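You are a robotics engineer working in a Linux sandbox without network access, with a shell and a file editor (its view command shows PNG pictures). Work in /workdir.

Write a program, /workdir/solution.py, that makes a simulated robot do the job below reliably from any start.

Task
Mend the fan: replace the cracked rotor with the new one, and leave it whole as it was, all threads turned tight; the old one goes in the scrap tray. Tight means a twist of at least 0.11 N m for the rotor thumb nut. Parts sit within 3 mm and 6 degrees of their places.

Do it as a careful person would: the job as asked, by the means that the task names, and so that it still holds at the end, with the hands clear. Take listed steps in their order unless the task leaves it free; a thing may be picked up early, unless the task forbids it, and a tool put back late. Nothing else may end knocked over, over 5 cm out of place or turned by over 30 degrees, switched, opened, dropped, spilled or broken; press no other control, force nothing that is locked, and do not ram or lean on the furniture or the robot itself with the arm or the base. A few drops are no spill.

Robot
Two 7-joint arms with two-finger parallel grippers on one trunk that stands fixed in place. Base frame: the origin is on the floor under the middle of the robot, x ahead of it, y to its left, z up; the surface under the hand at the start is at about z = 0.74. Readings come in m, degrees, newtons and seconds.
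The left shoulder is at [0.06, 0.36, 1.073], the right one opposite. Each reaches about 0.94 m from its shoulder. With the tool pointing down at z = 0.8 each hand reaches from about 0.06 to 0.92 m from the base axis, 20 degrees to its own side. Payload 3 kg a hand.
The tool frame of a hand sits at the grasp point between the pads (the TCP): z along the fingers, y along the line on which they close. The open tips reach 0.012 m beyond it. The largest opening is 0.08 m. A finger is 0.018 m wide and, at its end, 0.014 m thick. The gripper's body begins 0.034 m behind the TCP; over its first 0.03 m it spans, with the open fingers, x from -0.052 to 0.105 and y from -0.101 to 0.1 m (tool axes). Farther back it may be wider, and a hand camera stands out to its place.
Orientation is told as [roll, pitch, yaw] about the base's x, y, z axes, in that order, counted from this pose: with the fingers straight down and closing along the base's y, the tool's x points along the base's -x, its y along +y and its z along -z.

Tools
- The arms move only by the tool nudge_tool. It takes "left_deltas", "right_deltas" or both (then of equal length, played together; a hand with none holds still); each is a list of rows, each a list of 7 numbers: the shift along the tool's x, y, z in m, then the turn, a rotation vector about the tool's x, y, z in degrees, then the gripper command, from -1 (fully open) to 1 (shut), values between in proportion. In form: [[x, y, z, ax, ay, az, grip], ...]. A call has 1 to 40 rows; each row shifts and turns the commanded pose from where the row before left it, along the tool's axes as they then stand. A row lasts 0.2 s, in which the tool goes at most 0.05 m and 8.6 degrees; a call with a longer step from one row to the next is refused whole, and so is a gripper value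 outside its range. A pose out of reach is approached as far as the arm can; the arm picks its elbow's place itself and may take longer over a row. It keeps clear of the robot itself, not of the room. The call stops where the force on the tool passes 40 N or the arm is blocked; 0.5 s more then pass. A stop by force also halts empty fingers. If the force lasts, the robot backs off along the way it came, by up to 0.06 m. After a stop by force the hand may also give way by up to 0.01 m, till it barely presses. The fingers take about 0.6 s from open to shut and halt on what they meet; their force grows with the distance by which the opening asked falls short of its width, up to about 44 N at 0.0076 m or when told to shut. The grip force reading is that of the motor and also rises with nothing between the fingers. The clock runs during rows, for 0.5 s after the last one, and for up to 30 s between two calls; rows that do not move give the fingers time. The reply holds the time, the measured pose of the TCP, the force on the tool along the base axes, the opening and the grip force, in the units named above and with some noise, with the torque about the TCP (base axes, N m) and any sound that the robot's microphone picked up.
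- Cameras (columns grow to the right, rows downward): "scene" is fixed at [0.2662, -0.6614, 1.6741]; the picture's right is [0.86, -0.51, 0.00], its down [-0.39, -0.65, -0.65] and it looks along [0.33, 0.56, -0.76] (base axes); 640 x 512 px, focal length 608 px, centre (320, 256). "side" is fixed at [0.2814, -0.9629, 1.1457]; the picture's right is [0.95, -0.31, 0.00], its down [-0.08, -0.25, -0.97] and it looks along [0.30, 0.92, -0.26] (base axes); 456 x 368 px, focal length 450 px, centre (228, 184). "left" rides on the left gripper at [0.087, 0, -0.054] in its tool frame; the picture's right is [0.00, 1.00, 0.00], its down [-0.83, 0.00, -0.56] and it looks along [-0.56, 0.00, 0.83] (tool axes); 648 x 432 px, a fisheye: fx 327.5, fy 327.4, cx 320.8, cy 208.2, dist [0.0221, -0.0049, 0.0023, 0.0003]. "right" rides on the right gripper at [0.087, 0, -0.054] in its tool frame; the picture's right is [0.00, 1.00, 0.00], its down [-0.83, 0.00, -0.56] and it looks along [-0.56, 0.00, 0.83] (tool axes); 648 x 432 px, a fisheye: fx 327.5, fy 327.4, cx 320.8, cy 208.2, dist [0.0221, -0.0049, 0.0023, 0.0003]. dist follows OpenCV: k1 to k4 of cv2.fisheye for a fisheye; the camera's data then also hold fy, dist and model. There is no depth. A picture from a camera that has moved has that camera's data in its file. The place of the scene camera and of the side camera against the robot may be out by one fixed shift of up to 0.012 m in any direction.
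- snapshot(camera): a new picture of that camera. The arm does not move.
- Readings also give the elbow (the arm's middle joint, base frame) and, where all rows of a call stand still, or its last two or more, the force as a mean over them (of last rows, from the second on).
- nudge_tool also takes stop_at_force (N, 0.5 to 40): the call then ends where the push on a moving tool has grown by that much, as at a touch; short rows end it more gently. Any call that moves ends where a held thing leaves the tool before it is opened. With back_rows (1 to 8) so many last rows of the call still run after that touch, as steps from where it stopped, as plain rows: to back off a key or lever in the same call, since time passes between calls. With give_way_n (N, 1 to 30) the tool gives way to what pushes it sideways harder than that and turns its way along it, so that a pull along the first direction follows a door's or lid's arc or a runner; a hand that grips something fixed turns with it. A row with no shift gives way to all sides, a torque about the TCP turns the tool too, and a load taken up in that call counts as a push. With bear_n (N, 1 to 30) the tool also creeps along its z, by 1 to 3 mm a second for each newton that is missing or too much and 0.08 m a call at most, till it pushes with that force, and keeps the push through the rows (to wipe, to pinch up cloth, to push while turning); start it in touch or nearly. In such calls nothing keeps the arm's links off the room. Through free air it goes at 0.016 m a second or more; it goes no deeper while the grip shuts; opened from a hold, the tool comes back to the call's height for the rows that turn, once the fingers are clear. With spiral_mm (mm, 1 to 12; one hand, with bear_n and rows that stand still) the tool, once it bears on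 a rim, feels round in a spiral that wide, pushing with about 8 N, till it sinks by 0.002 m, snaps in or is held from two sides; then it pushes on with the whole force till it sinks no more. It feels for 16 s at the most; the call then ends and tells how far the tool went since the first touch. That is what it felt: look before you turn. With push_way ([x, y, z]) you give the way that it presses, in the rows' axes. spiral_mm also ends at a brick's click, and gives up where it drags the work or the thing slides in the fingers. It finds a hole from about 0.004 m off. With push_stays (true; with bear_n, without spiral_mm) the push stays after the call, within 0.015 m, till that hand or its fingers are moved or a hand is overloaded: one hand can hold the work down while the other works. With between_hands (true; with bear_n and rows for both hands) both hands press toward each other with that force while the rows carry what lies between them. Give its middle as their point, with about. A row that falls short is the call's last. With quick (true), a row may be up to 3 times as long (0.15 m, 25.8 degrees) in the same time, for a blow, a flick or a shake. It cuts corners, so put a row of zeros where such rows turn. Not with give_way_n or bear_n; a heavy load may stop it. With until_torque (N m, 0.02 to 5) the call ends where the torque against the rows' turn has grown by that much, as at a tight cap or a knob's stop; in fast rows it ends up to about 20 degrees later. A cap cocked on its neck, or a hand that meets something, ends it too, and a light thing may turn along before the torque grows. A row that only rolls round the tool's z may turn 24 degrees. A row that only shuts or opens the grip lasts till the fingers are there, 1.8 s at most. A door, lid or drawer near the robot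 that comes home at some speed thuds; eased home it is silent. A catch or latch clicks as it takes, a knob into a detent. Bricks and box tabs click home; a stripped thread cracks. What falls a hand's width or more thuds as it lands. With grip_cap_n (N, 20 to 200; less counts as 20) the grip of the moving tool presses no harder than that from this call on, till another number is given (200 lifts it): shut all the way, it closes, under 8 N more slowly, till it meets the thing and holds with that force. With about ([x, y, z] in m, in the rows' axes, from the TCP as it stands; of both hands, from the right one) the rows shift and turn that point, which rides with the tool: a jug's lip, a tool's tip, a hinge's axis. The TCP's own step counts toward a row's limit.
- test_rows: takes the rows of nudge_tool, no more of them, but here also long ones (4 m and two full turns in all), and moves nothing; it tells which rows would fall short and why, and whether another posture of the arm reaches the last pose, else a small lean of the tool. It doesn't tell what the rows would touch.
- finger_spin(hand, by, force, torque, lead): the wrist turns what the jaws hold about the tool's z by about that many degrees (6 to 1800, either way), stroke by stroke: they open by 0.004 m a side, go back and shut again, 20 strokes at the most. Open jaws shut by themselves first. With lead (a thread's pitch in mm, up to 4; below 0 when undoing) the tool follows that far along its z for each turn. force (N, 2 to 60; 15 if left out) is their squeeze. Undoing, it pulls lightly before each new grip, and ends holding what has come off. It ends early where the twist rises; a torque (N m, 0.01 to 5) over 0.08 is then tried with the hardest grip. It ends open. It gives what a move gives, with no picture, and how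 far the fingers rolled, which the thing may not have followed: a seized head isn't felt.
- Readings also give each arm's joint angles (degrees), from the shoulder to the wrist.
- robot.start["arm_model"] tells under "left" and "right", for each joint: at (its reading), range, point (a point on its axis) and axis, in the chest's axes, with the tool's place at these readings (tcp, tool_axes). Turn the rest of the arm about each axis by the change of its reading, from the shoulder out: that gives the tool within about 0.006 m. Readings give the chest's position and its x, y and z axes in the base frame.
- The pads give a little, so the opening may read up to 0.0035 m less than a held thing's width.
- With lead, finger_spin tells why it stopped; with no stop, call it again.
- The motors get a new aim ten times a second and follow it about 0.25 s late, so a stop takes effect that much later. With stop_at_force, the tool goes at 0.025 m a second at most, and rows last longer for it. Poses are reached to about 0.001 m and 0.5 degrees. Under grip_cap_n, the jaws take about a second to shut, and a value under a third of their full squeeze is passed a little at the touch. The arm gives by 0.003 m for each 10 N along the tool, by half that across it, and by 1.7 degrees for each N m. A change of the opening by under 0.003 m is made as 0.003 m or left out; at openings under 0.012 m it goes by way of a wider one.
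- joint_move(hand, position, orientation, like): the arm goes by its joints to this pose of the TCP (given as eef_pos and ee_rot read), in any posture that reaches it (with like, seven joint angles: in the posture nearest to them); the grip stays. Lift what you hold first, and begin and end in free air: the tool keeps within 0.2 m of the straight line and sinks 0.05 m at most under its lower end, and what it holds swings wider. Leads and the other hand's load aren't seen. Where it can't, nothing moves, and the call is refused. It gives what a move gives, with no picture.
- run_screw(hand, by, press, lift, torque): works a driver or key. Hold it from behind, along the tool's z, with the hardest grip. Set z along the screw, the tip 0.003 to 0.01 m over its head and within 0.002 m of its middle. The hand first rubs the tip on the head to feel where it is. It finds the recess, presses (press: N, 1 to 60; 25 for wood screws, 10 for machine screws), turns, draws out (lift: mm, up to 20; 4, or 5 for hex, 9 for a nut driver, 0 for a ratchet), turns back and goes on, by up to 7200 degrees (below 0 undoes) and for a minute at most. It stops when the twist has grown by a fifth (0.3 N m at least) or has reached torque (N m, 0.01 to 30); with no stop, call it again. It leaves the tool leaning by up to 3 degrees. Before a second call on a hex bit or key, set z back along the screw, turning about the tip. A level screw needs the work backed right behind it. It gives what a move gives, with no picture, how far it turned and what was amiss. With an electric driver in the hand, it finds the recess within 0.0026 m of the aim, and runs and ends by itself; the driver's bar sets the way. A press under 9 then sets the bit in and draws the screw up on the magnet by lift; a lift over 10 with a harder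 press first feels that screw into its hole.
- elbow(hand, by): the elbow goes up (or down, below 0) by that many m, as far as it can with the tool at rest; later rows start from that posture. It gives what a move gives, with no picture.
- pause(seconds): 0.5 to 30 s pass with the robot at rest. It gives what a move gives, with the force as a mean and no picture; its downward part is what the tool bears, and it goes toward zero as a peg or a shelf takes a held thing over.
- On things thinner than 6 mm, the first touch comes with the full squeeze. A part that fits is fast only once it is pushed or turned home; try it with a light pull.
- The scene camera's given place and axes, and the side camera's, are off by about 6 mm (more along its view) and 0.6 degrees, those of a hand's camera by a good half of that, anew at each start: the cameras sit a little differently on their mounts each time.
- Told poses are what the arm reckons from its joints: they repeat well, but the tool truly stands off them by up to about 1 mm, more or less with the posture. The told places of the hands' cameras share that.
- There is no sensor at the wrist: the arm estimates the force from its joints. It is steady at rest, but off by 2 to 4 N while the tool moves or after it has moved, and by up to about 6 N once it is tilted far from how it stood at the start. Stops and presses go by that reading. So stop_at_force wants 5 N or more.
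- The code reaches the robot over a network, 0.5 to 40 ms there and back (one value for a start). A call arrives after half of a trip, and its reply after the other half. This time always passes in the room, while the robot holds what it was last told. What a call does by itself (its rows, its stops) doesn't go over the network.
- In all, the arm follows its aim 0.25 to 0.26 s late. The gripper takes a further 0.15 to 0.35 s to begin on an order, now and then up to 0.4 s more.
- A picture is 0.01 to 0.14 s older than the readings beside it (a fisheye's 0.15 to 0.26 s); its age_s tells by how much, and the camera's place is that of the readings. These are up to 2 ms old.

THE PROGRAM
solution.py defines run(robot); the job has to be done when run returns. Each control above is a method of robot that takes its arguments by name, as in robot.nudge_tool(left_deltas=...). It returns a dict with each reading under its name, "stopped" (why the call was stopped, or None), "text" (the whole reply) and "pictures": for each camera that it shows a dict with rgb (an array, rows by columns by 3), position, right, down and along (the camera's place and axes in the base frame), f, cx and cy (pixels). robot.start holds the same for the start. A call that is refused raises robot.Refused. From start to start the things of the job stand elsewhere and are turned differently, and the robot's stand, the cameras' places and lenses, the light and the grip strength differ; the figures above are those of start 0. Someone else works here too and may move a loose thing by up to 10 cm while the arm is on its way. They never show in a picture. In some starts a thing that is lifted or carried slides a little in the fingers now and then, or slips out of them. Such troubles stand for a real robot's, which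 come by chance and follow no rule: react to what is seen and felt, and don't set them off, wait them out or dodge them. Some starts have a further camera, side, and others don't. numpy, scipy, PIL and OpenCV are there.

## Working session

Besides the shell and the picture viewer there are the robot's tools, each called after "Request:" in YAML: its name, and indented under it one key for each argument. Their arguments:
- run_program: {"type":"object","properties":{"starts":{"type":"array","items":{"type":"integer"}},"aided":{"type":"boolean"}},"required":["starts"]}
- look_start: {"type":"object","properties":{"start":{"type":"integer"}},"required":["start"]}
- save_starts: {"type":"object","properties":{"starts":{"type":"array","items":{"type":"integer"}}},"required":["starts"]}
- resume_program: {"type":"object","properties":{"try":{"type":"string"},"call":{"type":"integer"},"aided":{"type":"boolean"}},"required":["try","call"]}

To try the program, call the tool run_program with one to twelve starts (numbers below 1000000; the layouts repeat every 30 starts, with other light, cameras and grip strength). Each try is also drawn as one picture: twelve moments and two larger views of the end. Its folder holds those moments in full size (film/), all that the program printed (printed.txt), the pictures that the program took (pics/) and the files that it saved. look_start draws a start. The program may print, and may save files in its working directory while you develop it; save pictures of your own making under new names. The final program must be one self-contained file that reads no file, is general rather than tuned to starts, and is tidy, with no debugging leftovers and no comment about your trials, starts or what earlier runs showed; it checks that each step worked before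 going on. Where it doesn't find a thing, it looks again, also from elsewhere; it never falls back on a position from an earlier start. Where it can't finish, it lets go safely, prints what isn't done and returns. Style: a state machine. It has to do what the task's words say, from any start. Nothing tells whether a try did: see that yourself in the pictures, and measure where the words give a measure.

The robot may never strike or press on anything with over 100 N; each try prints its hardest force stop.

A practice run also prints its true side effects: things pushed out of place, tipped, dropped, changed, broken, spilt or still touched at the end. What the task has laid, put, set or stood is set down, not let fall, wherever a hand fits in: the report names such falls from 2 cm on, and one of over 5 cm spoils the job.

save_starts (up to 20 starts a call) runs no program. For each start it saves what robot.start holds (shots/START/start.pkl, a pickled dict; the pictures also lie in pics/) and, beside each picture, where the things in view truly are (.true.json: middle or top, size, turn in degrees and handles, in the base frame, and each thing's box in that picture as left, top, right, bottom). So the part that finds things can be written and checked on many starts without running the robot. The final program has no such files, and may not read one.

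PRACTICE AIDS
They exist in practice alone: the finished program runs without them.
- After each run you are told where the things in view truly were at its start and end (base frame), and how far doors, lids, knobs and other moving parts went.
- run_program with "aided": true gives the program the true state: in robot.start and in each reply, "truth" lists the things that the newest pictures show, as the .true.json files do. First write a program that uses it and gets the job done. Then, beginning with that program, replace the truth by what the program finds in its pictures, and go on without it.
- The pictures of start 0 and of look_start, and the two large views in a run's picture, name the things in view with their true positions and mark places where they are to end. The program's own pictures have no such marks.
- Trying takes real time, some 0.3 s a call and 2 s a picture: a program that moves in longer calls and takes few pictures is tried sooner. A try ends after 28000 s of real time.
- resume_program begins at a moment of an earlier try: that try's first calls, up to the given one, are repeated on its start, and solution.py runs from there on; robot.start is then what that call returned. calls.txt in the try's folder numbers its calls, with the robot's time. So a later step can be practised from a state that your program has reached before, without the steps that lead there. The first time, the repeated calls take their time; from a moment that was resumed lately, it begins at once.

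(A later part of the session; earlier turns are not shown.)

```bash
cd /workdir && cat src/p0_head.py src/p1_see.py
```

```text
"""Mends the table fan.

A state machine takes the fan apart (clips, guard, thumb nut, cracked rotor), lays the cracked rotor in the
scrap tray and builds the fan up again with the new one. Every place comes from the hands' cameras: the
outlines of the parts are fitted to the edges in their pictures. Units are m, degrees and newtons.
"""
import copy
import itertools
import math
import re
from collections import Counter
from dataclasses import dataclass, replace
from enum import Enum
from functools import partial

import cv2
import numpy as np
from scipy.spatial.transform import Rotation

TABLE = 0.74
# ---------------------------------------------------------------- geometry

def turn(degrees, axis="z"):
    return Rotation.from_euler(axis, degrees, degrees=True).as_matrix()


def wrap(degrees, period=360.0):
    return (degrees + period / 2) % period - period / 2


def unit(v):
    return v / np.maximum(np.linalg.norm(v, axis=-1, keepdims=True), 1e-12)


def gap(a, b):
    """Distance between two places, seen from above."""
    return math.hypot(a[0] - b[0], a[1] - b[1])


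def circle(radius, z=0.0, count=48):
    a = np.linspace(0, 2 * np.pi, count, endpoint=False)
    return np.column_stack([radius * np.cos(a), radius * np.sin(a), np.full(count, z)])


class Pose:
    """Place and axes of a thing or a tool."""

    def __init__(self, p, R=None):
        self.p = np.array(p, float)
        self.R = np.eye(3) if R is None else R

    def __mul__(self, other):
        return Pose(self.p + self.R @ other.p, self.R @ other.R)

    def inverse(self):
        return Pose(-self.R.T @ self.p, self.R.T)

    def place(self, points):
        return self.p + np.asarray(points) @ self.R.T

    def at_height(self, z):
        return Pose([self.p[0], self.p[1], z], self.R)

    def raised(self, by):
        return self.at_height(self.p[2] + by)

    def stepped(self, step):
        """This pose after a shift and a turn (m, radians) along its own axes."""
        return self * Pose(step[:3], Rotation.from_rotvec(step[3:]).as_matrix())

    @property
    def yaw(self):
        return math.degrees(math.atan2(-self.R[0, 1], self.R[1, 1]))

    @property
    def tilt(self):
        return math.degrees(math.acos(np.clip(self.R[2, 2], -1, 1)))


def upright(xy, z, yaw=0.0):
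    return Pose([xy[0], xy[1], z], turn(yaw))


def leaning(place, yaw, lean):
    return Pose(place, turn(yaw) @ turn(lean, "y"))


# ---------------------------------------------------------------- shapes
# A shape is a list of pieces. A piece has a colour and gives its outline as seen from an eye:
# closed loops of points, each with +1 if the piece lies inside the loop and -1 if outside.

def spread(corners, count):
    loop = np.vstack([corners, corners[:1]])
    run = np.r_[0, np.cumsum(np.linalg.norm(np.diff(loop, axis=0), axis=1))]
    at = (np.arange(count) + 0.5) * run[-1] / count
    return np.column_stack([np.interp(at, run, axis) for axis in loop.T])


class Solid:
    """A convex piece, given by points on its skin."""

    def __init__(self, colour, points, count=60):
        self.colour, self.points, self.count = colour, np.array(points, float), count

    def outline(self, eye):
        rays = self.points - eye
        axes = np.linalg.svd(rays.mean(0)[None])[2]
        flat = rays @ axes[1:].T / np.abs(rays @ axes[0])[:, None]
        hull = cv2.convexHull(flat.astype(np.float32), returnPoints=False)[:, 0]
        return [(spread(self.points[hull], self.count), 1)]


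class Sheet:
    """A thin piece, given by the corners of its rim."""

    def __init__(self, colour, corners, count=60):
        self.colour, self.points = colour, spread(np.array(corners, float), count)

    def outline(self, eye):
        return [(self.points, 1)]


class Hoop:
    """A level ring of round wire."""

    def __init__(self, colour, radius, z, wire, count=110):
        self.colour, self.points, self.wire = colour, circle(radius, z, count), wire

    def outline(self, eye):
        along = np.roll(self.points, -1, 0) - np.roll(self.points, 1, 0)
        side = unit(np.cross(along, self.points - eye))
        side *= self.wire * np.sign(np.sum(side[:, :2] * self.points[:, :2]))
        return [(self.points + side, 1), (self.points - side, -1)]


def drum(colour, radius, low, high, round_top=0.0, round_foot=0.0, count=60):
    """An upright cylinder with rounded edges."""
    rings = []
    for a in np.linspace(0, np.pi / 2, 5):
        rings.append(circle(radius - round_top * (1 - np.cos(a)), high - round_top * (1 - np.sin(a))))
        rings.append(circle(radius - round_foot * (1 - np.cos(a)), low + round_foot * (1 - np.sin(a))))
    return Solid(colour, np.vstack(rings), count)


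def placed(shape, pose):
    pieces = [copy.copy(piece) for piece in shape]
    for piece in pieces:
        piece.points = pose.place(piece.points)
    return pieces


# ---------------------------------------------------------------- pictures

# Colours as ranges of log(red / green), log(blue / green) and log(green), counted from the table top's.
COLOURS = {
    "red": ((0.40, 9), (-0.15, 9), (-9, 9)),
    "orange": ((0.13, 0.62), (-9, 0.10), (-9, 9)),
    "green": ((-9, -0.42), (-9, 0.52), (-9, 9)),
    "blue": ((-9, -0.36), (0.50, 9), (-9, 9)),
    "pale": ((-0.42, -0.08), (0.16, 0.50), (-0.55, 9)),
    "grey": ((-0.42, -0.08), (0.16, 0.50), (-1.1, 9)),
    "tan": ((-0.15, 0.15), (-0.40, -0.08), (-9, 9)),
    "wood": ((-0.08, 0.08), (-0.08, 0.10), (-0.9, 9)),
}
MOUNT_SHIFT, MOUNT_SWING = 0.004, 0.4  # how far a camera may sit off its told place
EDGE_WEIGHT = 0.5


def sample(image, uv):
    flat = uv.reshape(len(uv), -1, 2).astype(np.float32)
    values = cv2.remap(image, flat[..., 0], flat[..., 1], cv2.INTER_LINEAR)
    return values.reshape(uv.shape[:-1] + image.shape[2:])


class Camera:
    """What has been learnt of one camera: how it sits on its mount and how it shows the table top."""

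    def __init__(self):
        self.mount = Pose([0, 0, 0])
        self.wood = None


class View:
    """One fisheye picture with its lens and place."""

    def __init__(self, picture, camera):
        self.camera = camera
        self.told = Pose(picture["position"], Rotation.from_matrix(
            np.array([picture["right"], picture["down"], picture["along"]]).T).as_matrix())
        self.focal = np.array([picture["f"], picture["fy"]])
        self.centre = np.array([picture["cx"], picture["cy"]])
        self.dist = picture["dist"]
        self.rgb = cv2.GaussianBlur(np.asarray(picture["rgb"], np.float32), (0, 0), 0.7)
        self.size = np.array(self.rgb.shape[1::-1])
        red, green, blue = np.moveaxis(np.log(self.rgb + 6), -1, 0)
        self.tint = np.dstack([red - green, blue - green, green])
        self.masks = {}
        if camera.wood is None:
            camera.wood = self.table_tint()

    @property
    def pose(self):
        return self.told * self.camera.mount

    def project(self, points):
        pose = self.pose
        q = (np.asarray(points) - pose.p) @ pose.R
        off = np.hypot(q[..., 0], q[..., 1]) + 1e-12
        angle = np.arctan2(off, q[..., 2])
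        stretch = 1 + sum(k * angle ** (2 * i + 2) for i, k in enumerate(self.dist))
        return self.centre + self.focal * q[..., :2] * (angle * stretch / off)[..., None]

    def shows(self, uv, margin=2):
        return np.all((uv >= margin) & (uv < self.size - 1 - margin), axis=-1)

    def table_tint(self):
        """The commonest tint of the working surface in front of the robot."""
        x, y = np.mgrid[0.35:0.9:0.01, -0.6:0.6:0.01]
        uv = self.project(np.dstack([x, y, np.full_like(x, TABLE)])).reshape(-1, 2)
        tints = sample(self.tint, uv[self.shows(uv)])
        warmth = tints[:, 0] - tints[:, 1]
        tints = tints[warmth > np.percentile(warmth, 85) - 0.2]
        tint = np.median(tints, 0)
        return np.median(tints[np.linalg.norm(tints[:, :2] - tint[:2], axis=1) < 0.1], 0)

    def mask(self, colour):
        """How well each pixel fits a colour, from 0 to 1."""
        if colour not in self.masks:
            low, high = np.array(COLOURS[colour], np.float32).T
            tint = self.tint - self.camera.wood.astype(np.float32)
            inside = np.minimum(tint - low, high - tint).min(-1)
            self.masks[colour] = np.clip(0.5 + inside / 0.08, 0, 1)
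        return self.masks[colour]

    def share(self, colour, points):
        """How well the picture fits a colour at these places; nan where it doesn't show them."""
        uv = self.project(points)
        return np.where(self.shows(uv), sample(self.mask(colour), uv), np.nan)

    def edges(self, colour, uv, outward, reach):
        """How far out from each pixel, along its normal, the colour ends; nan where it doesn't."""
        t = np.arange(-reach - 2, reach + 2.01, 0.5)
        lines = uv[:, None] + t[:, None] * outward[:, None]
        fits, rgb = sample(self.mask(colour), lines), sample(self.rgb, lines)
        drop = fits[:, :-8] - fits[:, 8:]
        steep = np.linalg.norm(rgb[:, 2:] - rgb[:, :-2], axis=-1) / (np.linalg.norm(rgb, axis=-1).mean(1)[:, None] + 40)
        before, here, after = steep[:, 2:-4], steep[:, 3:-3], steep[:, 4:-2]
        t = t[4:-4]
        good = (drop > 0.4) & (here > 0.015) & (here >= before) & (here >= after) & self.shows(lines[:, 4:-4], 4)
        score = np.where(good, drop * np.sqrt(here) * (1 - 0.5 * (t / reach) ** 2), 0)
        best = np.arange(len(uv)), score.argmax(1)
        peak = 0.25 * (before - after)[best] / np.minimum((before - 2 * here + after)[best], -1e-9)
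        return np.where(score[best] > 0, t[best[1]] + peak, np.nan)

    def compare(self, shape, pose, reach):
        """Outline points of a shape, the pixels gained per metre that each moves, and how far off the edges lie."""
        eye = pose.inverse().place(self.pose.p)
        found = []
        for piece in shape:
            for loop, sign in piece.outline(eye):
                points = pose.place(loop)
                uv = self.project(points)
                along = np.roll(uv, -1, 0) - np.roll(uv, 1, 0)
                outward = unit(np.column_stack([along[:, 1], -along[:, 0]]))
                outward *= sign * np.sign(np.sum((uv - uv.mean(0)) * outward))
                gain = np.column_stack([np.sum((self.project(points + 1e-5 * axis) - uv) * outward, 1)
                                        for axis in np.eye(3)]) / 1e-5
                found.append((points, gain, self.edges(piece.colour, uv, outward, reach)))
        return [np.concatenate(column) for column in zip(*found)]


def fit(shape, guess, views, shift, swing=(0, 0, 0), reach=12, tune=None):
    """Moves a shape till its outline lies on the edges in the views.

    shift (m) and swing (degrees) tell how far off the guess may be, along and about its own axes.
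    With tune, that camera's place on its mount is fitted too.
    Gives the pose and the share of the outline that lies on an edge.
    """
    mount = [MOUNT_SHIFT] * 3 + [math.radians(MOUNT_SWING)] * 3 if tune else [0] * 6
    sigma = np.r_[shift, np.radians(swing), mount]
    state = np.zeros(12)
    pose, support = guess, 0.0
    for span in (reach, reach, max(reach // 2, 3), max(reach // 3, 3), 3, 2, 2):
        slopes, offs = [], []
        for view in views:
            points, gain, off = view.compare(shape, pose, span)
            lens = view.pose
            slopes.append(np.hstack([gain @ pose.R, np.cross(points - pose.p, gain) @ pose.R,
                                     -gain @ lens.R, -np.cross(points - lens.p, gain) @ lens.R]))
            offs.append(off)
        slope, off = np.vstack(slopes) * sigma, np.concatenate(offs)
        seen = np.isfinite(off)
        slope, off = slope[seen], off[seen]
        step = np.zeros(12)
        for scale in (span / 2, span / 3, span / 5, span / 5):
            weight = EDGE_WEIGHT / (1 + ((off - slope @ step) / scale) ** 2) ** 2
            step = np.linalg.solve((slope.T * weight) @ slope + np.eye(12), (slope.T * weight) @ off - state)
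        support = np.sum(np.abs(off - slope @ step) < 1.0) / len(seen)
        state += step
        pose = pose.stepped((step * sigma)[:6])
        if tune:
            tune.mount = tune.mount.stepped((step * sigma)[6:])
    return pose, support
```

```bash
cd /workdir && cat src/p2_parts.py
```

```text
# ---------------------------------------------------------------- the things of the job

GRAIN = 0.0025  # cell of the plan views in which things are looked for


@dataclass(eq=False)
class Part:
    """A thing of the job. Its own axes start in the middle of its foot."""

    name: str
    shape: list
    blocks: list  # upright cylinders that hold it: x, y, radius, low, high
    period: float = 0.0  # the turn after which it looks the same; 0 if it is round
    least: float = 0.35  # the share of its outline that must show
    grasp: float = 0.0  # height of the TCP over its foot
    turns: int = 15  # the hand may take it at yaws this far apart
    width: float = 0.0  # opening of the jaws that hold it
    seat: Pose = None  # its place on the fan
    entry: float = 0.0  # height over the seat at which it meets the shaft or pin
    seated: bool = True
    pose: Pose = None
    hand: object = None

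    @property
    def radius(self):
        return max(math.hypot(x, y) + radius for x, y, radius, _, _ in self.blocks)

    @property
    def middle(self):
        return np.array([0, 0, max(high for *_, high in self.blocks) / 2])


PIN = 0.118  # from the fan's axis
RIM = TABLE + 0.143  # the level on which the guard lies, where the fan's own axes start
TRAY_HALF, TRAY_FLOOR = 0.1, 0.004
KNOB = [drum("green", 0.0217, 0.0395, 0.0575, 0.001, 0.003, count=80)]
BLADE = np.array([[7.8, -17.4, 6.3], [16.6, -30.7, 7.3], [41.7, -56.2, 8.1], [41.5, -66.2, 6.7],
                  [29.3, -76.9, 4.3], [15.5, -80.9, 2.3], [0, -82.4, 0]]) / 1000


def tab(side, low, high):
    return Solid("pale", [[x, side * y, z] for x in (-0.012, 0.012) for y in (0.103, 0.13) for z in (low, high)], 70)


def make_fan():
    shape = [Hoop("pale", 0.1, -0.0025, 0.003), tab(1, -0.0045, 0), tab(-1, -0.0045, 0)]
    blocks = [(0, 0, 0.076, -0.143, -0.133), (0, 0, 0.045, -0.143, 0.024), (0, 0, 0.104, -0.04, 0.005),
              (0, PIN, 0.017, -0.005, 0.016), (0, -PIN, 0.017, -0.005, 0.016)]
    return Part("fan", shape, blocks, period=180, least=0.2, seated=False)


def make_guard():
    shape = [Hoop("pale", 0.1, 0.0043, 0.003), tab(1, 0, 0.004), tab(-1, 0, 0.004)] + KNOB
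    blocks = [(0, 0, 0.104, 0, 0.045), (0, 0, 0.022, 0, 0.058), (0, PIN, 0.017, 0, 0.004), (0, -PIN, 0.017, 0, 0.004)]
    return Part("guard", shape, blocks, period=180, least=0.25, grasp=0.059, turns=360, width=0.042,
                seat=Pose([0, 0, 0]), entry=0.016)


def make_clip(hand):
    return Part(f"{hand.name} clip", [drum("red", 0.00873, 0, 0.02, 0.0024, 0.0011)], [(0, 0, 0.012, 0, 0.02)],
                grasp=0.016, width=0.017, seat=upright((0, hand.side * PIN), 0.004, -90 * hand.side), entry=0.012,
                hand=hand)


def make_nut():
    return Part("thumb nut", [drum("orange", 0.0142, 0, 0.0195, 0.003)], [(0, 0, 0.015, 0, 0.02)],
                grasp=0.016, width=0.027, seat=Pose([0, 0, 0.0115]), entry=0.0115)


def make_rotor(name, colour, seated):
    blade = [Sheet(colour, np.vstack([BLADE, BLADE[-2::-1] * [-1, 1, -1]]) + [0, 0, 0.012])]
    shape = [drum(colour, 0.0192, 0, 0.034)]
    for yaw in (0, 120, 240):
        shape += placed(blade, upright((0, 0), 0, yaw))
    return Part(name, shape, [(0, 0, 0.083, 0, 0.021), (0, 0, 0.02, 0, 0.034)], period=120, least=0.2,
                grasp=0.0355, turns=120, width=0.037, seat=Pose([0, 0, -0.023]), entry=0.046, seated=seated)


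def make_tray():
    corners = np.array([[1, 1, 0], [-1, 1, 0], [-1, -1, 0], [1, -1, 0]])
    skin = [circle(0.0185, z) + corner * (half - 0.0185) for half, z in ((TRAY_HALF - 0.004, 0), (TRAY_HALF, 0.02))
            for corner in corners]
    wall = [(x, y, 0.006, 0, 0.022) for x, y, _ in spread(corners * (TRAY_HALF - 0.004), 48)]
    return Part("scrap tray", [Solid("grey", np.vstack(skin), 120)], wall + [(0, 0, TRAY_HALF, 0, 0)],
                period=90, least=0.2, seated=False)


# ---------------------------------------------------------------- finding things

def disc(radius):
    return cv2.getStructuringElement(cv2.MORPH_ELLIPSE, (2 * radius + 1, 2 * radius + 1))


def stencil(pieces, radius):
    """A filter that answers to the plan view of these pieces."""
    half = round(radius / GRAIN) + 8
    ink = np.zeros((2 * half + 1, 2 * half + 1), np.float32)
    for piece in pieces:
        for loop, sign in piece.outline([0, 0, 10]):
            cv2.fillPoly(ink, [np.round(loop[:, 1::-1] / GRAIN + half).astype(np.int32)], float(sign > 0))
    halo = cv2.dilate(ink, disc(6)) - cv2.dilate(ink, disc(2))
    return ink / ink.sum() - halo / halo.sum()


def sightings(view, part, around, within):
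    """Rough poses, the likeliest first, at which a picture may show a part standing about a pose."""
    span = np.arange(-within - part.radius, within + part.radius, GRAIN)
    x, y = np.meshgrid(span, span, indexing="ij")
    places = np.dstack([x, y, 0 * x]) + around.p
    yaws = around.yaw + (np.arange(-part.period / 2, part.period / 2, 4) if part.period else np.zeros(1))
    colours = {piece.colour for piece in part.shape}
    scores = np.zeros((len(yaws),) + x.shape, np.float32)
    for colour in colours:
        pieces = [piece for piece in part.shape if piece.colour == colour]
        level = np.mean([piece.points[:, 2].mean() for piece in pieces])
        plan = np.nan_to_num(view.share(colour, places + [0, 0, level])).astype(np.float32)
        kernel = stencil(pieces, part.radius)
        for score, yaw in zip(scores, yaws):
            turned = cv2.warpAffine(kernel, cv2.getRotationMatrix2D((len(kernel) // 2,) * 2, yaw, 1), kernel.shape)
            score += cv2.filter2D(plan, -1, turned, borderType=cv2.BORDER_CONSTANT) / len(colours)
    score = scores.max(0) * (np.hypot(x, y) < within)
    poses = []
    while score.max() > 0.2 and len(poses) < 5:
        cell = np.unravel_index(score.argmax(), score.shape)
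        poses.append(Pose(places[cell], turn(yaws[scores[:, cell[0], cell[1]].argmax()])))
        score[np.hypot(x - x[cell], y - y[cell]) < 0.03] = 0
    return poses


def best(fits):
    return max(fits, key=lambda found: found[1], default=(None, 0.0))


def fit_resting(part, guess, views, shape=None):
    """Fits a part that can only have slid or turned on what it rests on."""
    up = np.abs(guess.R[2])
    turns = part.period or 45 < guess.tilt < 135
    return fit(shape or part.shape, guess, views, 0.008 * (1 - up), 8 * up * bool(turns))


def fit_held(part, guess, view):
    """Fits a part that may have slid down or twisted between the fingers."""
    if not part.period:
        shift = 0.0003 + 0.004 * np.abs(guess.R[2])
        return best(fit(part.shape, guess.raised(-drop), [view], shift) for drop in (0, 0.005))
    starts = [guess * upright((0, 0), -drop, yaw) for drop in (0, 0.005) for yaw in range(-16, 17, 4)]
    return best(fit(part.shape, start, [view], (0.0005, 0.0005, 0.004), (1, 1, 5)) for start in starts)


def shows_bore(view, part, end):
    """Whether the end of a round part that lies at this pose shows a dark hole."""
    hole, rim = (sample(view.rgb, view.project(end.place(circle(radius, count=12)))).sum(1)
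                 for radius in (0.0012, part.width / 2 - 0.002))
    return np.median(hole) < 0.65 * np.median(rim)


def fit_fallen(part, guess, views):
    """Fits a round part that may stand, lie on its side or stand on its head."""
    middle, flip = guess.place(part.middle), Pose(2 * part.middle, turn(180, "y"))
    starts = [Pose([*middle[:2], guess.p[2] + part.width / 2], turn(heading) @ turn(90, "y")) * Pose(-part.middle)
              for heading in range(0, 180, 30)]
    lying = best(fit(part.shape, start, views, (0.002, 0.005, 0.005), (15, 0, 0)) for start in starts)
    standing = fit(part.shape, guess, views, (0.005, 0.005, 0.002))
    pose, support = lying if lying[1] > standing[1] + 0.05 else standing
    ends = [(view, end) for view in views for end in (pose, pose * flip)]
    view, foot = max(ends, key=lambda seen: unit(seen[1].p - seen[0].pose.p) @ seen[1].R[:, 2])
    return foot if shows_bore(view, part, foot) else foot * flip, support
```

```bash
cd /workdir && cat src/p3_hand.py src/p4_bench.py
```

```text
# ---------------------------------------------------------------- arms

WRIST = 0.207  # from the TCP up to the wrist
NEAREST, FARTHEST = 0.25, 0.8  # reach of the wrist from the shoulder
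STIFFNESS = 3300  # N/m along the tool
PLAY = 0.022  # by which the open jaws are wider than a part
BODY = np.array([[x, y, z] for x in np.linspace(-0.105, 0.052, 8) for y in np.linspace(-0.1, 0.1, 9)
                 for z in np.linspace(0.034, 0.154, 6) if x < -0.1 or x > 0.05 or abs(y) > 0.09 or z < 0.04])


class Trouble(Exception):
    """A step did not go as it should."""


class Hand:
    """One arm. Its poses are those of the TCP, with z up the hand and x pointing away from its camera."""

    TOOL = np.diag([-1.0, 1.0, -1.0])

    def __init__(self, robot, name, readings):
        self.robot, self.name, self.readings = robot, name, readings
        self.side = 1 if name == "left" else -1
        model = robot.start["arm_model"][name]
        self.shoulder = np.add(robot.start["chest position"], model["point"][0])
        self.roll_range = model["range"][6]
        self.camera = Camera()
        self.opening = 0.08  # what the next rows ask of the jaws
        self.load = self.held = None  # the part that it carries, and that part's pose in the hand
        self.sounds = set()

    def reading(self, key):
        return self.readings[f"{self.name}_{key}"]

    @property
    def pose(self):
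        return Pose(self.reading("eef_pos"), turn(self.reading("ee_rot"), "xyz"))

    @property
    def width(self):
        return self.reading("gripper_width")

    @property
    def push(self):
        return self.reading("wrist_force")[2]

    @property
    def lost_load(self):
        return self.load is not None and self.width < self.load.width - 0.006

    def hull(self, opening=None):
        """Points on the gripper and on what it carries."""
        half = (opening or self.opening or self.width) / 2
        fingers = [[x, side * (half + out), z] for x in (-0.009, 0.009) for side in (1, -1)
                   for out, z in ((0, -0.012), (0.014, -0.012), (0.03, 0.015))]
        load = [self.held.place(piece.points[::6]) for piece in self.load.shape] if self.load else []
        return np.vstack([BODY, fingers, *load])

    def depth(self, pose):
        """How far the lowest point of the hand and its load lies under the TCP at a pose."""
        return -(self.hull() @ pose.R[2]).min()

    def bearing(self, place):
        return math.degrees(math.atan2(place[1] - self.shoulder[1], place[0] - self.shoulder[0]))

    def roll(self, pose, near=None):
        """About what the last joint reads at a pose."""
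        near = np.mean(self.roll_range) if near is None else near
        return near + wrap(self.side * (pose.yaw - self.bearing(pose.p)) - near)

    def reaches(self, pose):
        wrist = pose.place([0, 0, WRIST]) - self.shoulder
        return (NEAREST < math.hypot(*wrist[:2]) and np.linalg.norm(wrist) < FARTHEST
                and self.roll_range[0] + 20 < self.roll(pose) < self.roll_range[1] - 20)

    def way(self, start, goal, step=0.03):
        """Poses along the straight way from one to another; the wrist rolls round the side that it can."""
        now = self.roll(start, self.reading("joint angles")[6])
        spin = self.side * (self.roll(goal) - now) + wrap(self.bearing(goal.p) - self.bearing(start.p))
        if abs(wrap(spin)) < 15:
            spin = wrap(spin)
        lean = Rotation.from_matrix(start.R.T @ turn(-spin) @ goal.R).as_rotvec(degrees=True)
        count = math.ceil(max(1, np.linalg.norm(goal.p - start.p) / step, (abs(spin) + np.linalg.norm(lean)) / 8))
        return [Pose(start.p + share * (goal.p - start.p),
                     turn(share * spin) @ start.R @ Rotation.from_rotvec(share * lean, degrees=True).as_matrix())
                for share in np.linspace(0, 1, count + 1)]

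    def rows(self, poses):
        steps = [a.inverse() * b for a, b in zip(poses, poses[1:])]
        return [[*(self.TOOL @ step.p).tolist(),
                 *(self.TOOL @ Rotation.from_matrix(step.R).as_rotvec(degrees=True)).tolist(),
                 1 - 2 * self.opening / 0.08] for step in steps]

    def rest(self, count):
        return self.rows([Pose([0, 0, 0])] * (count + 1))

    def call(self, control, **arguments):
        try:
            reply = getattr(self.robot, control)(**arguments)
        except self.robot.Refused as refusal:
            raise Trouble(f"{control} was refused: {refusal}") from refusal
        self.readings.update(reply)
        for sounds in re.findall(r"heard: (.*)", reply["text"]):
            self.sounds.update(re.findall(r"\w+", sounds))
        return reply

    def can_go(self, pose):
        """Asks the robot whether the arm gets to a pose from above."""
        above = pose.raised(0.1)
        rows = self.rows(self.way(self.pose, above, 0.1)[:-1:2] + [above, pose])
        return "fall short" not in self.call("test_rows", **{f"{self.name}_deltas": rows})["text"]

    def play(self, rows, **options):
        """Plays rows and tells whether one of the options ended them; any other stop is trouble."""
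        for first in range(0, len(rows), 40):
            reply = self.call("nudge_tool", **{f"{self.name}_deltas": rows[first:first + 40]}, **options)
            stop = reply["stopped"] or ""
            if self.lost_load or "left the tool" in stop:
                raise Trouble(f"the {self.name} hand has lost its hold")
            if "out of reach" in reply["text"]:
                raise Trouble(f"the {self.name} hand fell short")
            if stop and (not options or "its limit" in stop):
                raise Trouble(f"the {self.name} hand was stopped: {stop}")
            if stop:
                return True
        return False

    def move(self, goal, step=0.03):
        self.play(self.rows(self.way(self.pose, goal, step)))

    def rise(self, by, step=0.015):
        self.move(self.pose.raised(by), step)

    def misses(self, goal, shift=0.0006, swing=0.4):
        miss = self.pose.inverse() * goal
        return np.linalg.norm(miss.p) > shift or miss.tilt > swing or abs(miss.yaw) > swing

    def settle(self, goal):
        """Moves to a pose nearby and takes out what the arm misses it by."""
        for _ in range(3):
            if self.misses(goal):
                self.move(goal, 0.01)

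    def feel(self, goal):
        """Moves slowly toward a pose and tells whether it met something on the way."""
        return self.play(self.rows(self.way(self.pose, goal, 0.004)), stop_at_force=6)

    def raise_elbow(self):
        """Brings back an elbow that has swung aside, where it could meet the other arm or the things."""
        out = unit((self.pose.place([0, 0, WRIST]) - self.shoulder)[:2])
        elbow = self.reading("elbow") - self.shoulder
        if abs(out[0] * elbow[1] - out[1] * elbow[0]) > 0.09:
            self.call("elbow", hand=self.name, by=0.3)

    def jaws(self, opening):
        self.opening = opening
        self.play(self.rest(1))

    def take(self, part):
        """Notes that the shut jaws carry a part from now on."""
        self.load, self.held = part, self.pose.inverse() * part.pose
        if not part.period and self.held.tilt < 10:
            self.held = Pose(self.held.p)
        part.seated = False

    def let_go(self):
        """Takes off the push that the arm still bears down with, and opens."""
        self.play(self.rest(2))
        for _ in range(4):
            if self.push > 6:
                self.rise((self.push - 2) / STIFFNESS, 0.004)
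        if self.load:
            self.load.pose = self.pose * self.held
        self.load = None
        self.jaws(min(self.width + PLAY, 0.08))

    def look(self):
        self.play(self.rest(2))
        return View(self.call("snapshot", camera=self.name)["pictures"][self.name], self.camera)
# ---------------------------------------------------------------- the table

TALL = TABLE + 0.27  # how high a thing that isn't known may stand
CELL = 0.01
X, Y = np.mgrid[0.1:1.3:CELL, -0.9:0.9:CELL]


class Bench:
    """What is known of the table: where it is bare, and which things stand on it."""

    def __init__(self, things):
        self.things = things
        self.known = np.zeros(X.shape, np.uint8)
        self.inland = self.airy = np.zeros(X.shape)

    def learn(self, view):
        bare = np.nan_to_num(view.share("wood", np.dstack([X, Y, np.full_like(X, TABLE)]))) > 0.5
        self.note(cv2.morphologyEx(bare.astype(np.uint8), cv2.MORPH_OPEN, disc(1)))

    def account_for(self, thing):
        """Counts the patch that a thing hides as known."""
        self.note(np.hypot(X - thing.pose.p[0], Y - thing.pose.p[1]) < thing.radius + 0.02)

    def note(self, patch):
        """Keeps each cell's distance from the unknown: inland for things, airy for hands, which may pass the edge."""
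        self.known |= patch
        known = cv2.morphologyEx(self.known, cv2.MORPH_CLOSE, disc(3))
        before_edge = X < X[known > 0].min(initial=X.max()) + 0.04
        self.inland, self.airy = (CELL * cv2.distanceTransform(cells, cv2.DIST_L2, 5)
                                  for cells in (known, known | before_edge))

    @staticmethod
    def cell(places):
        index = np.round((np.asarray(places)[..., :2] - [X[0, 0], Y[0, 0]]) / CELL).astype(int)
        return tuple(np.moveaxis(np.clip(index, 0, np.array(X.shape) - 1), -1, 0))

    def blocks(self, without):
        """The cylinders of all things: x, y and z of the middle, radius and half the height."""
        return np.array([[*thing.pose.place([x, y, (low + high) / 2]), radius, (high - low) / 2]
                         for thing in self.things if thing.pose and thing not in without
                         for x, y, radius, low, high in thing.blocks]).reshape(-1, 5).T

    def clearance(self, points, *without):
        """How near these points come to a thing or to what isn't known."""
        x, y, z, radius, half = self.blocks(without)
        beside = np.hypot(points[:, :1] - x, points[:, 1:2] - y) - radius
        over = np.abs(points[:, 2:] - z) - half
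        unknown = np.maximum(self.airy[self.cell(points)] - CELL, points[:, 2] - TALL)
        return np.maximum(beside, over).min(initial=unknown.min())

    def room(self, *without):
        """How much bare table there is round each cell."""
        x, y, _, radius, _ = self.blocks(without)
        return np.minimum(self.inland, (np.hypot(X[..., None] - x, Y[..., None] - y) - radius).min(-1))
```

```bash
cd /workdir && cat src/p5_skills.py
```

```text
# ---------------------------------------------------------------- handling things

SAFE = TABLE + 0.07  # nothing loose stands this high; below it the hands feel their way
LOOKOUT = TALL + 0.05
NOSE_DOWN, NOSE_UP = 45, -25  # how far a hand can lean with its fingertips at the table
PITCH = 1.25  # of the nut's thread, in mm


class Fitter:
    """Both hands, what they know of the things, and the moves that the steps are made of."""

    def __init__(self, robot):
        readings = dict(robot.start)
        self.hands = [Hand(robot, name, readings) for name in ("right", "left")]
        self.fan, self.guard, self.nut, self.tray = make_fan(), make_guard(), make_nut(), make_tray()
        self.old, self.new = make_rotor("cracked rotor", "tan", True), make_rotor("new rotor", "blue", False)
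        self.clips = [make_clip(hand) for hand in self.hands]
        self.parts = [*self.clips, self.guard, self.nut, self.old, self.new]
        self.bench = Bench([self.fan, self.tray, *self.parts])

    # getting about

    def other(self, hand):
        return self.hands[hand is self.hands[0]]

    @property
    def centre(self):
        """The middle of the work: at the fan, or ahead of the robot while the fan isn't found."""
        return upright(self.fan.pose.p if self.fan.pose else (0.52, 0), TABLE)

    def serves(self, hand, pose):
        """Whether a hand reaches a pose without getting in the way of the other."""
        return hand.reaches(pose) and hand.side * (pose.p[1] - self.centre.p[1]) > -0.22

    def clearance(self, hand, poses, *without, opening=None):
        hull = hand.hull(opening)
        return self.bench.clearance(np.vstack([pose.place(hull) for pose in poses]), hand.load, *without)

    def cross(self, hand, goal):
        """Takes a hand to a pose, over whatever stands between."""
        start = hand.pose
        if not hand.misses(goal, 0.003, 1):
            return
        lowest = max(min(start.p[2], goal.p[2]), SAFE + hand.depth(start))
        for level in np.arange(lowest, max(lowest, LOOKOUT) + 0.02, 0.02):
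            ends = [pose.at_height(max(pose.p[2], level)) for pose in (start, goal)]
            if self.clearance(hand, hand.way(*ends)) > 0.02 or not hand.reaches(ends[1].raised(0.02)):
                break
        for pose in ends:
            if hand.misses(pose, 0.003, 1):
                hand.move(pose)
        hand.raise_elbow()
        if hand.misses(goal, 0.003, 1):
            hand.move(goal)

    def park(self, hand):
        x, y, _ = self.centre.p
        self.cross(hand, upright((min(x, 0.5), y + 0.48 * hand.side), LOOKOUT))

    def travel(self, hand, goal):
        """Takes a hand to a pose, once the other is out of the way or at work."""
        if self.other(hand).opening:
            self.park(self.other(hand))
        self.cross(hand, goal)

    def hover(self, hand, pose):
        return pose.at_height(max(pose.p[2] + 0.045, SAFE + hand.depth(pose)))

    # looking

    def look(self, hand, pose=None):
        if pose:
            self.travel(hand, pose)
        view = hand.look()
        self.bench.learn(view)
        return view

    def tour(self, hands, stops=4):
        """Pictures from high over the table, one place after another."""
        for hand in hands:
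            for x, y, yaw in ((-0.1, 0.22, 0), (-0.03, 0.48, -90), (0, 0.18, -160), (0.1, 0.3, -30))[:stops]:
                pose = self.centre * upright((x, y * hand.side), LOOKOUT - TABLE, yaw * hand.side)
                if hand.reaches(pose):
                    yield self.look(hand, pose)

    def anywhere(self, view, part, level=TABLE):
        """Places all over the table at which a picture shows a part."""
        fits = [fit_resting(part, guess, [view]) for guess in sightings(view, part, self.centre.at_height(level), 0.75)]
        return [pose for pose, support in fits if support > (1.5 * part.least if part.period else 0.25)]

    def nearby(self, view, part, around):
        """Where a picture shows a part that stands at a pose or has been moved from there, if it does."""
        stayed, support = fit_resting(part, around, [view])
        moved = [fit_resting(part, guess, [view]) for guess in sightings(view, part, around, 0.12)[:2]]
        pose, support = best([(stayed, support + 0.05)] + moved)
        return pose if support > part.least + 0.05 else None

    def confirm(self, view, part, within):
        """Measures a part anew, if a picture shows it this near to where it is thought to be."""
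        pose, support = fit_resting(part, part.pose, [view], KNOB if part is self.guard else None)
        if support < part.least or gap(pose.p, part.pose.p) > within:
            return False
        part.pose = pose
        return True

    def fan_as_it_is(self):
        if not self.guard.seated:
            return self.fan
        clips = [piece for clip in self.clips if clip.seated for piece in placed(clip.shape, clip.seat)]
        return replace(self.fan, shape=self.guard.shape + clips)

    def place_fan(self, pose):
        for part in self.parts:
            if part.seated:
                part.pose = pose * (self.fan.pose.inverse() * part.pose if part.pose else part.seat)
        self.fan.pose = pose

    def fan_stays(self, view):
        """Measures the fan anew and tells whether it stands where it stood."""
        before = self.fan.pose
        pose = self.nearby(view, self.fan_as_it_is(), before)
        if pose:
            self.place_fan(pose)
        return pose is not None and gap(pose.p, before.p) < 0.01

    def find_fan(self):
        for view in self.tour(self.hands[::-1]):
            for pose in self.anywhere(view, self.fan_as_it_is(), RIM):
                self.place_fan(pose)
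                self.bench.account_for(self.fan)
                return
        raise Trouble("the fan is not to be seen")

    def see_fan(self, hand):
        """Goes over the fan with an empty hand and measures it."""
        for attempt in range(4):
            view = self.look(hand, self.fan.pose.raised(0.105 if self.guard.seated else 0.075))
            if self.fan_stays(view):
                return view
            if attempt == 1:
                self.find_fan()
        raise Trouble("the fan can't be measured")

    def calibrate(self, hand):
        """Learns how a camera sits on its mount from the knob and the clips, seen from four sides."""
        self.see_fan(hand)
        views = [self.look(hand, self.fan.pose * upright((0, 0), 0.105, yaw * hand.side)) for yaw in (45, 0, -50, -120)]
        shape = [piece for piece in self.fan_as_it_is().shape if piece.colour != "pale"]
        pose, support = fit(shape, self.fan.pose, views, (0.01, 0.01, 0), (0, 0, 5), reach=16, tune=hand.camera)
        if support < 0.5:
            hand.camera.mount = Pose([0, 0, 0])
            raise Trouble(f"the {hand.name} camera's pictures of the fan disagree")
        self.place_fan(pose)

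    def viewpoints(self, hand, part, around):
        """Poses from which a hand's camera has a free view of a place, the nearest in yaw first."""
        target = around.place(part.middle)
        for height in 0.12 + 0.6 * part.radius + np.array([0, 0.06, 0.12, 0.18]):
            for yaw in sorted(range(-180, 180, 30), key=abs):
                pose = upright(target, TABLE + height, around.yaw + yaw) * Pose([-0.05, 0, 0])
                sight = np.linspace(pose.place([-0.087, 0, 0.054]), target + [0, 0, 0.03], 20)
                if (self.serves(hand, pose) and self.clearance(hand, [pose]) > 0.02
                        and self.bench.clearance(sight, part) > 0):
                    yield pose

    def examine(self, part, around):
        """Looks closely at a place on the table and tells whether the part is there; a round one from two sides."""
        around = upright(around.place(part.middle), TABLE, around.yaw)
        for hand in (part.hand, self.other(part.hand)):
            poses = self.viewpoints(hand, part, around)
            first = next(poses, None)
            if first is None:
                continue
            views = [self.look(hand, first)]
            if part.period:
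                pose = self.nearby(views[0], part, around)
            else:
                guesses = [guess for guess in sightings(views[0], part, around, 0.12) if self.may_be(part, guess)]
                second = guesses and next((pose for pose in poses if 50 < abs(wrap(pose.yaw - first.yaw)) < 130), first)
                views += [self.look(hand, second)] if second else []
                pose, support = best(fit_fallen(part, guess, views) for guess in guesses[:2])
                pose = pose if support > 0.58 else None
            part.pose = pose or part.pose
            return pose is not None
        return False

    def may_be(self, part, guess):
        """Whether a sighting lies on the table and is not that of the part's twin."""
        twins = [twin for twin in self.clips if part in self.clips and twin is not part and not twin.seated]
        return (all(gap(guess.p, twin.pose.place(twin.middle)) > 0.015 for twin in twins)
                and (part.period or self.bench.inland[self.bench.cell(guess.p)] > 0))

    def locate(self, part):
        """Finds a loose thing: where it was last seen, or else from all round the table."""
        if part.pose and any(self.examine(part, part.pose) for _ in range(2)):
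            return
        for view in self.tour((part.hand, self.other(part.hand))):
            if any(self.may_be(part, guess) and self.examine(part, guess) for guess in self.anywhere(view, part)):
                return
        raise Trouble(f"the {part.name} is not to be seen")

    def find_on_fan(self, part):
        """Looks from two sides whether a part is on the fan, at its seat or not quite home."""
        part.seated = False
        self.travel(part.hand, self.fan.pose.raised(0.105))
        seat = self.fan.pose * part.seat
        views = [self.look(part.hand, self.fan.pose * upright((0, 0), 0.105, yaw)) for yaw in (-30, 30)]
        guesses = [seat] + sightings(views[0], part, seat, 0.06)[:1]
        swing = (3, 3, 5) if part.period else (0, 0, 0)
        pose, support = best(fit(part.shape, guess.raised(height), views, (0.004, 0.004, 0.005), swing)
                             for guess in guesses for height in np.arange(0, part.entry + 0.004, 0.006))
        if support > part.least + 0.1:
            part.pose, part.seated = pose, True
        return part.seated

    def regard(self, hand):
        """Looks how the load sits between the fingers."""
        view = self.look(hand)
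        hand.held = hand.pose.inverse() * fit_held(hand.load, hand.pose * hand.held, view)[0]
        return view

    # taking

    def straddle(self, hand, part, pose):
        """Brings the open jaws round a part; backs off and tells so if the part isn't there."""
        offset = part.pose.inverse() * pose
        hand.opening = part.width + PLAY
        hover = self.hover(hand, pose)
        if not self.confirm(self.look(hand, hover), part, 0.012):
            return False
        for _ in range(2):
            if hand.pose.p[2] > pose.p[2] + 0.003:
                hand.feel(part.pose * offset)
        if hand.pose.p[2] < pose.p[2] + 0.003 and self.confirm(self.look(hand), part, 0.004):
            hand.settle((part.pose * offset).at_height(hand.pose.p[2]))
            return True
        hand.move(hover, 0.015)
        return False

    def grasp(self, hand, part, pose):
        """Shuts a hand on a part and tells whether it has it."""
        if not self.straddle(hand, part, pose):
            return False
        hand.jaws(0)
        if abs(hand.width - part.width) < 0.004:
            self.confirm(self.look(hand), part, 0.008)
            return True
        hand.jaws(part.width + PLAY)
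        hand.move(self.hover(hand, pose), 0.015)
        return False

    def grasps(self, part):
        """Ways to take a part off the table, the best first: the hand's pose and its lean for setting it down."""
        if part.pose.tilt < 45:
            yaws = sorted({wrap(yaw) for yaw in range(0, 360, part.turns)}, key=abs)
            return [(part.pose * upright((0, 0), part.grasp, yaw), 0) for yaw in yaws]
        axis, lying = part.pose.R[:, 2], part.pose.tilt < 135
        place = part.pose.place(part.middle) + lying * 0.003 * axis
        place[2] += max(0.0157 - (part.width / 2 if lying else part.middle[2]), 0.003)
        heading = math.degrees(math.atan2(axis[1], axis[0]))
        headings = [heading] if lying else range(0, 360, 30)
        turning = [(leaning(place, yaw + back, lean), end) for yaw in headings
                   for back, lean, end in ((0, NOSE_DOWN, NOSE_UP), (180, NOSE_UP, NOSE_DOWN))]
        moving = [(leaning(place, heading + yaw, lean), lean) for lean in (0, NOSE_UP) for yaw in (0, 180, 90, 270)]
        return turning + moving

    def choose_grasp(self, part):
        for hand, margin in itertools.product((part.hand, self.other(part.hand)), (0.02, 0.008, 0)):
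            for pose, lean in self.grasps(part):
                way = [pose.raised(height) for height in np.arange(0, 0.1, 0.02)]
                if (self.serves(hand, pose) and self.clearance(hand, way, part, opening=part.width + PLAY) > margin
                        and (pose.tilt < 10 or hand.can_go(pose))):
                    return hand, pose, lean
        raise Trouble(f"there is no way to get at the {part.name}")

    def make_ready(self, part):
        """Sees to it that a loose part stands upright where its own hand gets at it; gives the pose to take it in."""
        for _ in range(8):
            self.locate(part)
            hand, pose, lean = self.choose_grasp(part)
            if hand is part.hand and part.pose.tilt < 45:
                return pose
            if self.grasp(hand, part, pose):
                hand.take(part)
                self.put_aside(hand, lean)
        raise Trouble(f"the {part.name} can't be stood up")

    def fetch(self, part):
        for _ in range(4):
            if self.grasp(part.hand, part, self.make_ready(part)):
                part.hand.take(part)
                return
        raise Trouble(f"the {part.name} can't be picked up")

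    def steady(self, hand):
        """Holds the fan down by the knob of its guard, with the back of the hand to the other's clip."""
        self.see_fan(hand)
        if not self.grasp(hand, self.guard, self.guard.pose * upright((0, 0), self.guard.grasp, -90 * hand.side)):
            raise Trouble("the knob can't be gripped")
        hand.play(hand.rest(8), bear_n=24, push_stays=True)

    def beside_pin(self, clip):
        """Where a hand waits, turned as it works on its clip, while the other is at the knob."""
        return self.fan.pose * clip.seat * Pose([-0.11, 0, 0.06])

    def centre_on_nut(self, hand):
        """Sets the open jaws straight round the nut and gives the nut's height over its seat."""
        hand.opening = self.nut.width + PLAY
        view = self.look(hand)
        self.fan_stays(view)
        seat = self.fan.pose * self.nut.seat
        guess = seat.at_height(hand.pose.p[2] - self.nut.grasp)
        pose, support = best(fit(self.nut.shape, guess.raised(up), [view], (0.0003, 0.0003, 0.004)) for up in (-0.004, 0, 0.004))
        if support < 0.25:
            raise Trouble("the thumb nut is not on the shaft")
        self.nut.pose = seat.at_height(pose.p[2])
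        hand.settle(self.nut.pose.raised(self.nut.grasp))
        return pose.p[2] - seat.p[2]

    def spin_nut(self, hand, by, **options):
        """Turns the nut stroke by stroke and gives what the robot says of it."""
        hand.load, self.nut.seated = None, True
        return hand.call("finger_spin", hand=hand.name, by=by, lead=math.copysign(PITCH, by), **options)["text"]

    def unscrew(self, hand):
        for _ in range(7):
            if "come off" in self.spin_nut(hand, -720):
                hand.jaws(0)
                self.nut.pose = hand.pose * Pose([0, 0, -self.nut.grasp])
                return
            self.centre_on_nut(hand)
        raise Trouble("the thumb nut won't come off")

    def take_off(self, part):
        """Takes a part off the fan. For a clip, the other hand stays on the knob."""
        hand = part.hand
        if part in self.clips:
            self.steady(self.other(hand))
            self.travel(hand, self.beside_pin(part))
        else:
            self.see_fan(hand)
        reach = self.straddle if part is self.nut else self.grasp
        if not reach(hand, part, part.pose * Pose([0, 0, part.grasp])):
            raise Trouble(f"the {part.name} can't be gripped on the fan")
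        if part is self.nut:
            self.unscrew(hand)
        hand.take(part)
        hand.rise(part.entry + 0.015, 0.004)
        if part in self.clips:
            hand.move(self.beside_pin(part))

    def take(self, part):
        if part.seated:
            self.take_off(part)
        else:
            self.fetch(part)

    # putting

    def lower(self, hand, level):
        """Lowers a load till it meets something, and gives the height over a level at which it does."""
        for _ in range(2):
            hand.feel(hand.pose.at_height(level + hand.depth(hand.pose) - 0.005))
            if hand.pose.p[2] - hand.depth(hand.pose) < level + 0.003:
                break
            self.regard(hand)
        return hand.pose.p[2] - hand.depth(hand.pose) - level

    def withdraw(self, hand):
        hand.let_go()
        hand.rise(0.05)

    def set_down(self, hand, level):
        """Stands the load on what lies under it, if that is at the level expected."""
        start = hand.pose
        if self.lower(hand, level) > 0.005:
            hand.move(start, 0.015)
            return False
        self.withdraw(hand)
        return True

    def free_places(self, hand, part):
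        """Places to set a part down, the best first: bare, away from the fan and the edges, and in easy reach."""
        x, y = X - self.centre.p[0], Y - self.centre.p[1]
        room = np.minimum(self.bench.room(part), np.minimum(x + 0.23, 0.68 - np.abs(y)))
        for item, user in [(self.guard, self.guard.hand)] * self.guard.seated + [(part, hand)]:
            spare = room - item.radius
            reach = np.maximum(*(np.abs(np.hypot(X - h.shoulder[0], Y - h.shoulder[1]) - 0.5) for h in (user, item.hand)))
            merit = (np.minimum(spare, 0.08) + 0.7 * np.minimum(np.hypot(x, y), 0.27 + 0.3 * item.radius)
                     - 0.1 * np.hypot(x, y) - 0.5 * np.maximum(reach - 0.13, 0))
            cells = np.argsort(np.where(spare > 0.005, -merit, np.inf), axis=None)[:np.sum(spare > 0.005)]
            if len(cells):
                room = np.minimum(room, np.hypot(X - X.flat[cells[0]], Y - Y.flat[cells[0]]) - item.radius)
        return np.column_stack([X.flat[cells], Y.flat[cells]])[:1500:5]

    def choose_place(self, hand, lean, spurned):
        part = hand.load
        yaws = sorted(range(-180, 180, 15), key=abs)
        for margin, place in itertools.product((0.02, 0.003), self.free_places(hand, part)):
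            if any(gap(place, other) < 0.08 for other in spurned) or not self.serves(part.hand, upright(place, SAFE)):
                continue
            for yaw in yaws:
                pose = leaning([*place, TABLE], hand.pose.yaw + yaw, lean)
                pose = pose.raised(hand.depth(pose))
                if (self.serves(hand, pose) and self.clearance(hand, [pose], opening=part.width + PLAY) > margin
                        and (lean == 0 or hand.can_go(pose))):
                    return pose
        raise Trouble(f"there is no room for the {part.name}")

    def put_aside(self, hand, lean=0):
        """Stands the load on a free part of the table."""
        spurned = []
        for _ in range(3):
            pose = self.choose_place(hand, lean, spurned)
            self.travel(hand, self.hover(hand, pose))
            self.regard(hand)
            if self.set_down(hand, TABLE):
                return
            spurned.append(pose.p)
        raise Trouble(f"the {hand.load.name} can't be set down")

    def over_seat(self, hand, height):
        return (self.fan.pose * hand.load.seat).raised(height) * hand.held.inverse()

    def aim(self, hand):
        """Measures the load and its seat in one picture, and tells whether the fan has stayed where it was."""
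        view = self.regard(hand)
        if hand.load not in self.clips:
            return self.fan_stays(view)
        pose, support = fit([tab(hand.side, -0.0045, 0.004)], self.fan.pose, [view], (0.003, 0.003, 0))
        if support > 0.25:
            self.place_fan(pose)
        return support > 0.25

    def offer(self, hand, rest=0.0):
        """Lowers the load over its shaft or pins till it rests at this height over its seat."""
        part = hand.load
        for _ in range(3):
            self.travel(hand, self.over_seat(hand, part.entry + 0.025))
            if self.aim(hand):
                break
        else:
            raise Trouble(f"the seat of the {part.name} is not to be seen")
        hand.settle(self.over_seat(hand, part.entry + 0.006))
        level = (self.fan.pose * part.seat).p[2] + rest
        if self.lower(hand, level) > 0.004:
            hand.play(hand.rest(8), bear_n=8, spiral_mm=4)
            if self.lower(hand, level) > 0.004:
                raise Trouble(f"the {part.name} won't go on")

    def leave_on_fan(self, hand):
        part = hand.load
        self.withdraw(hand)
        part.seated = True
```

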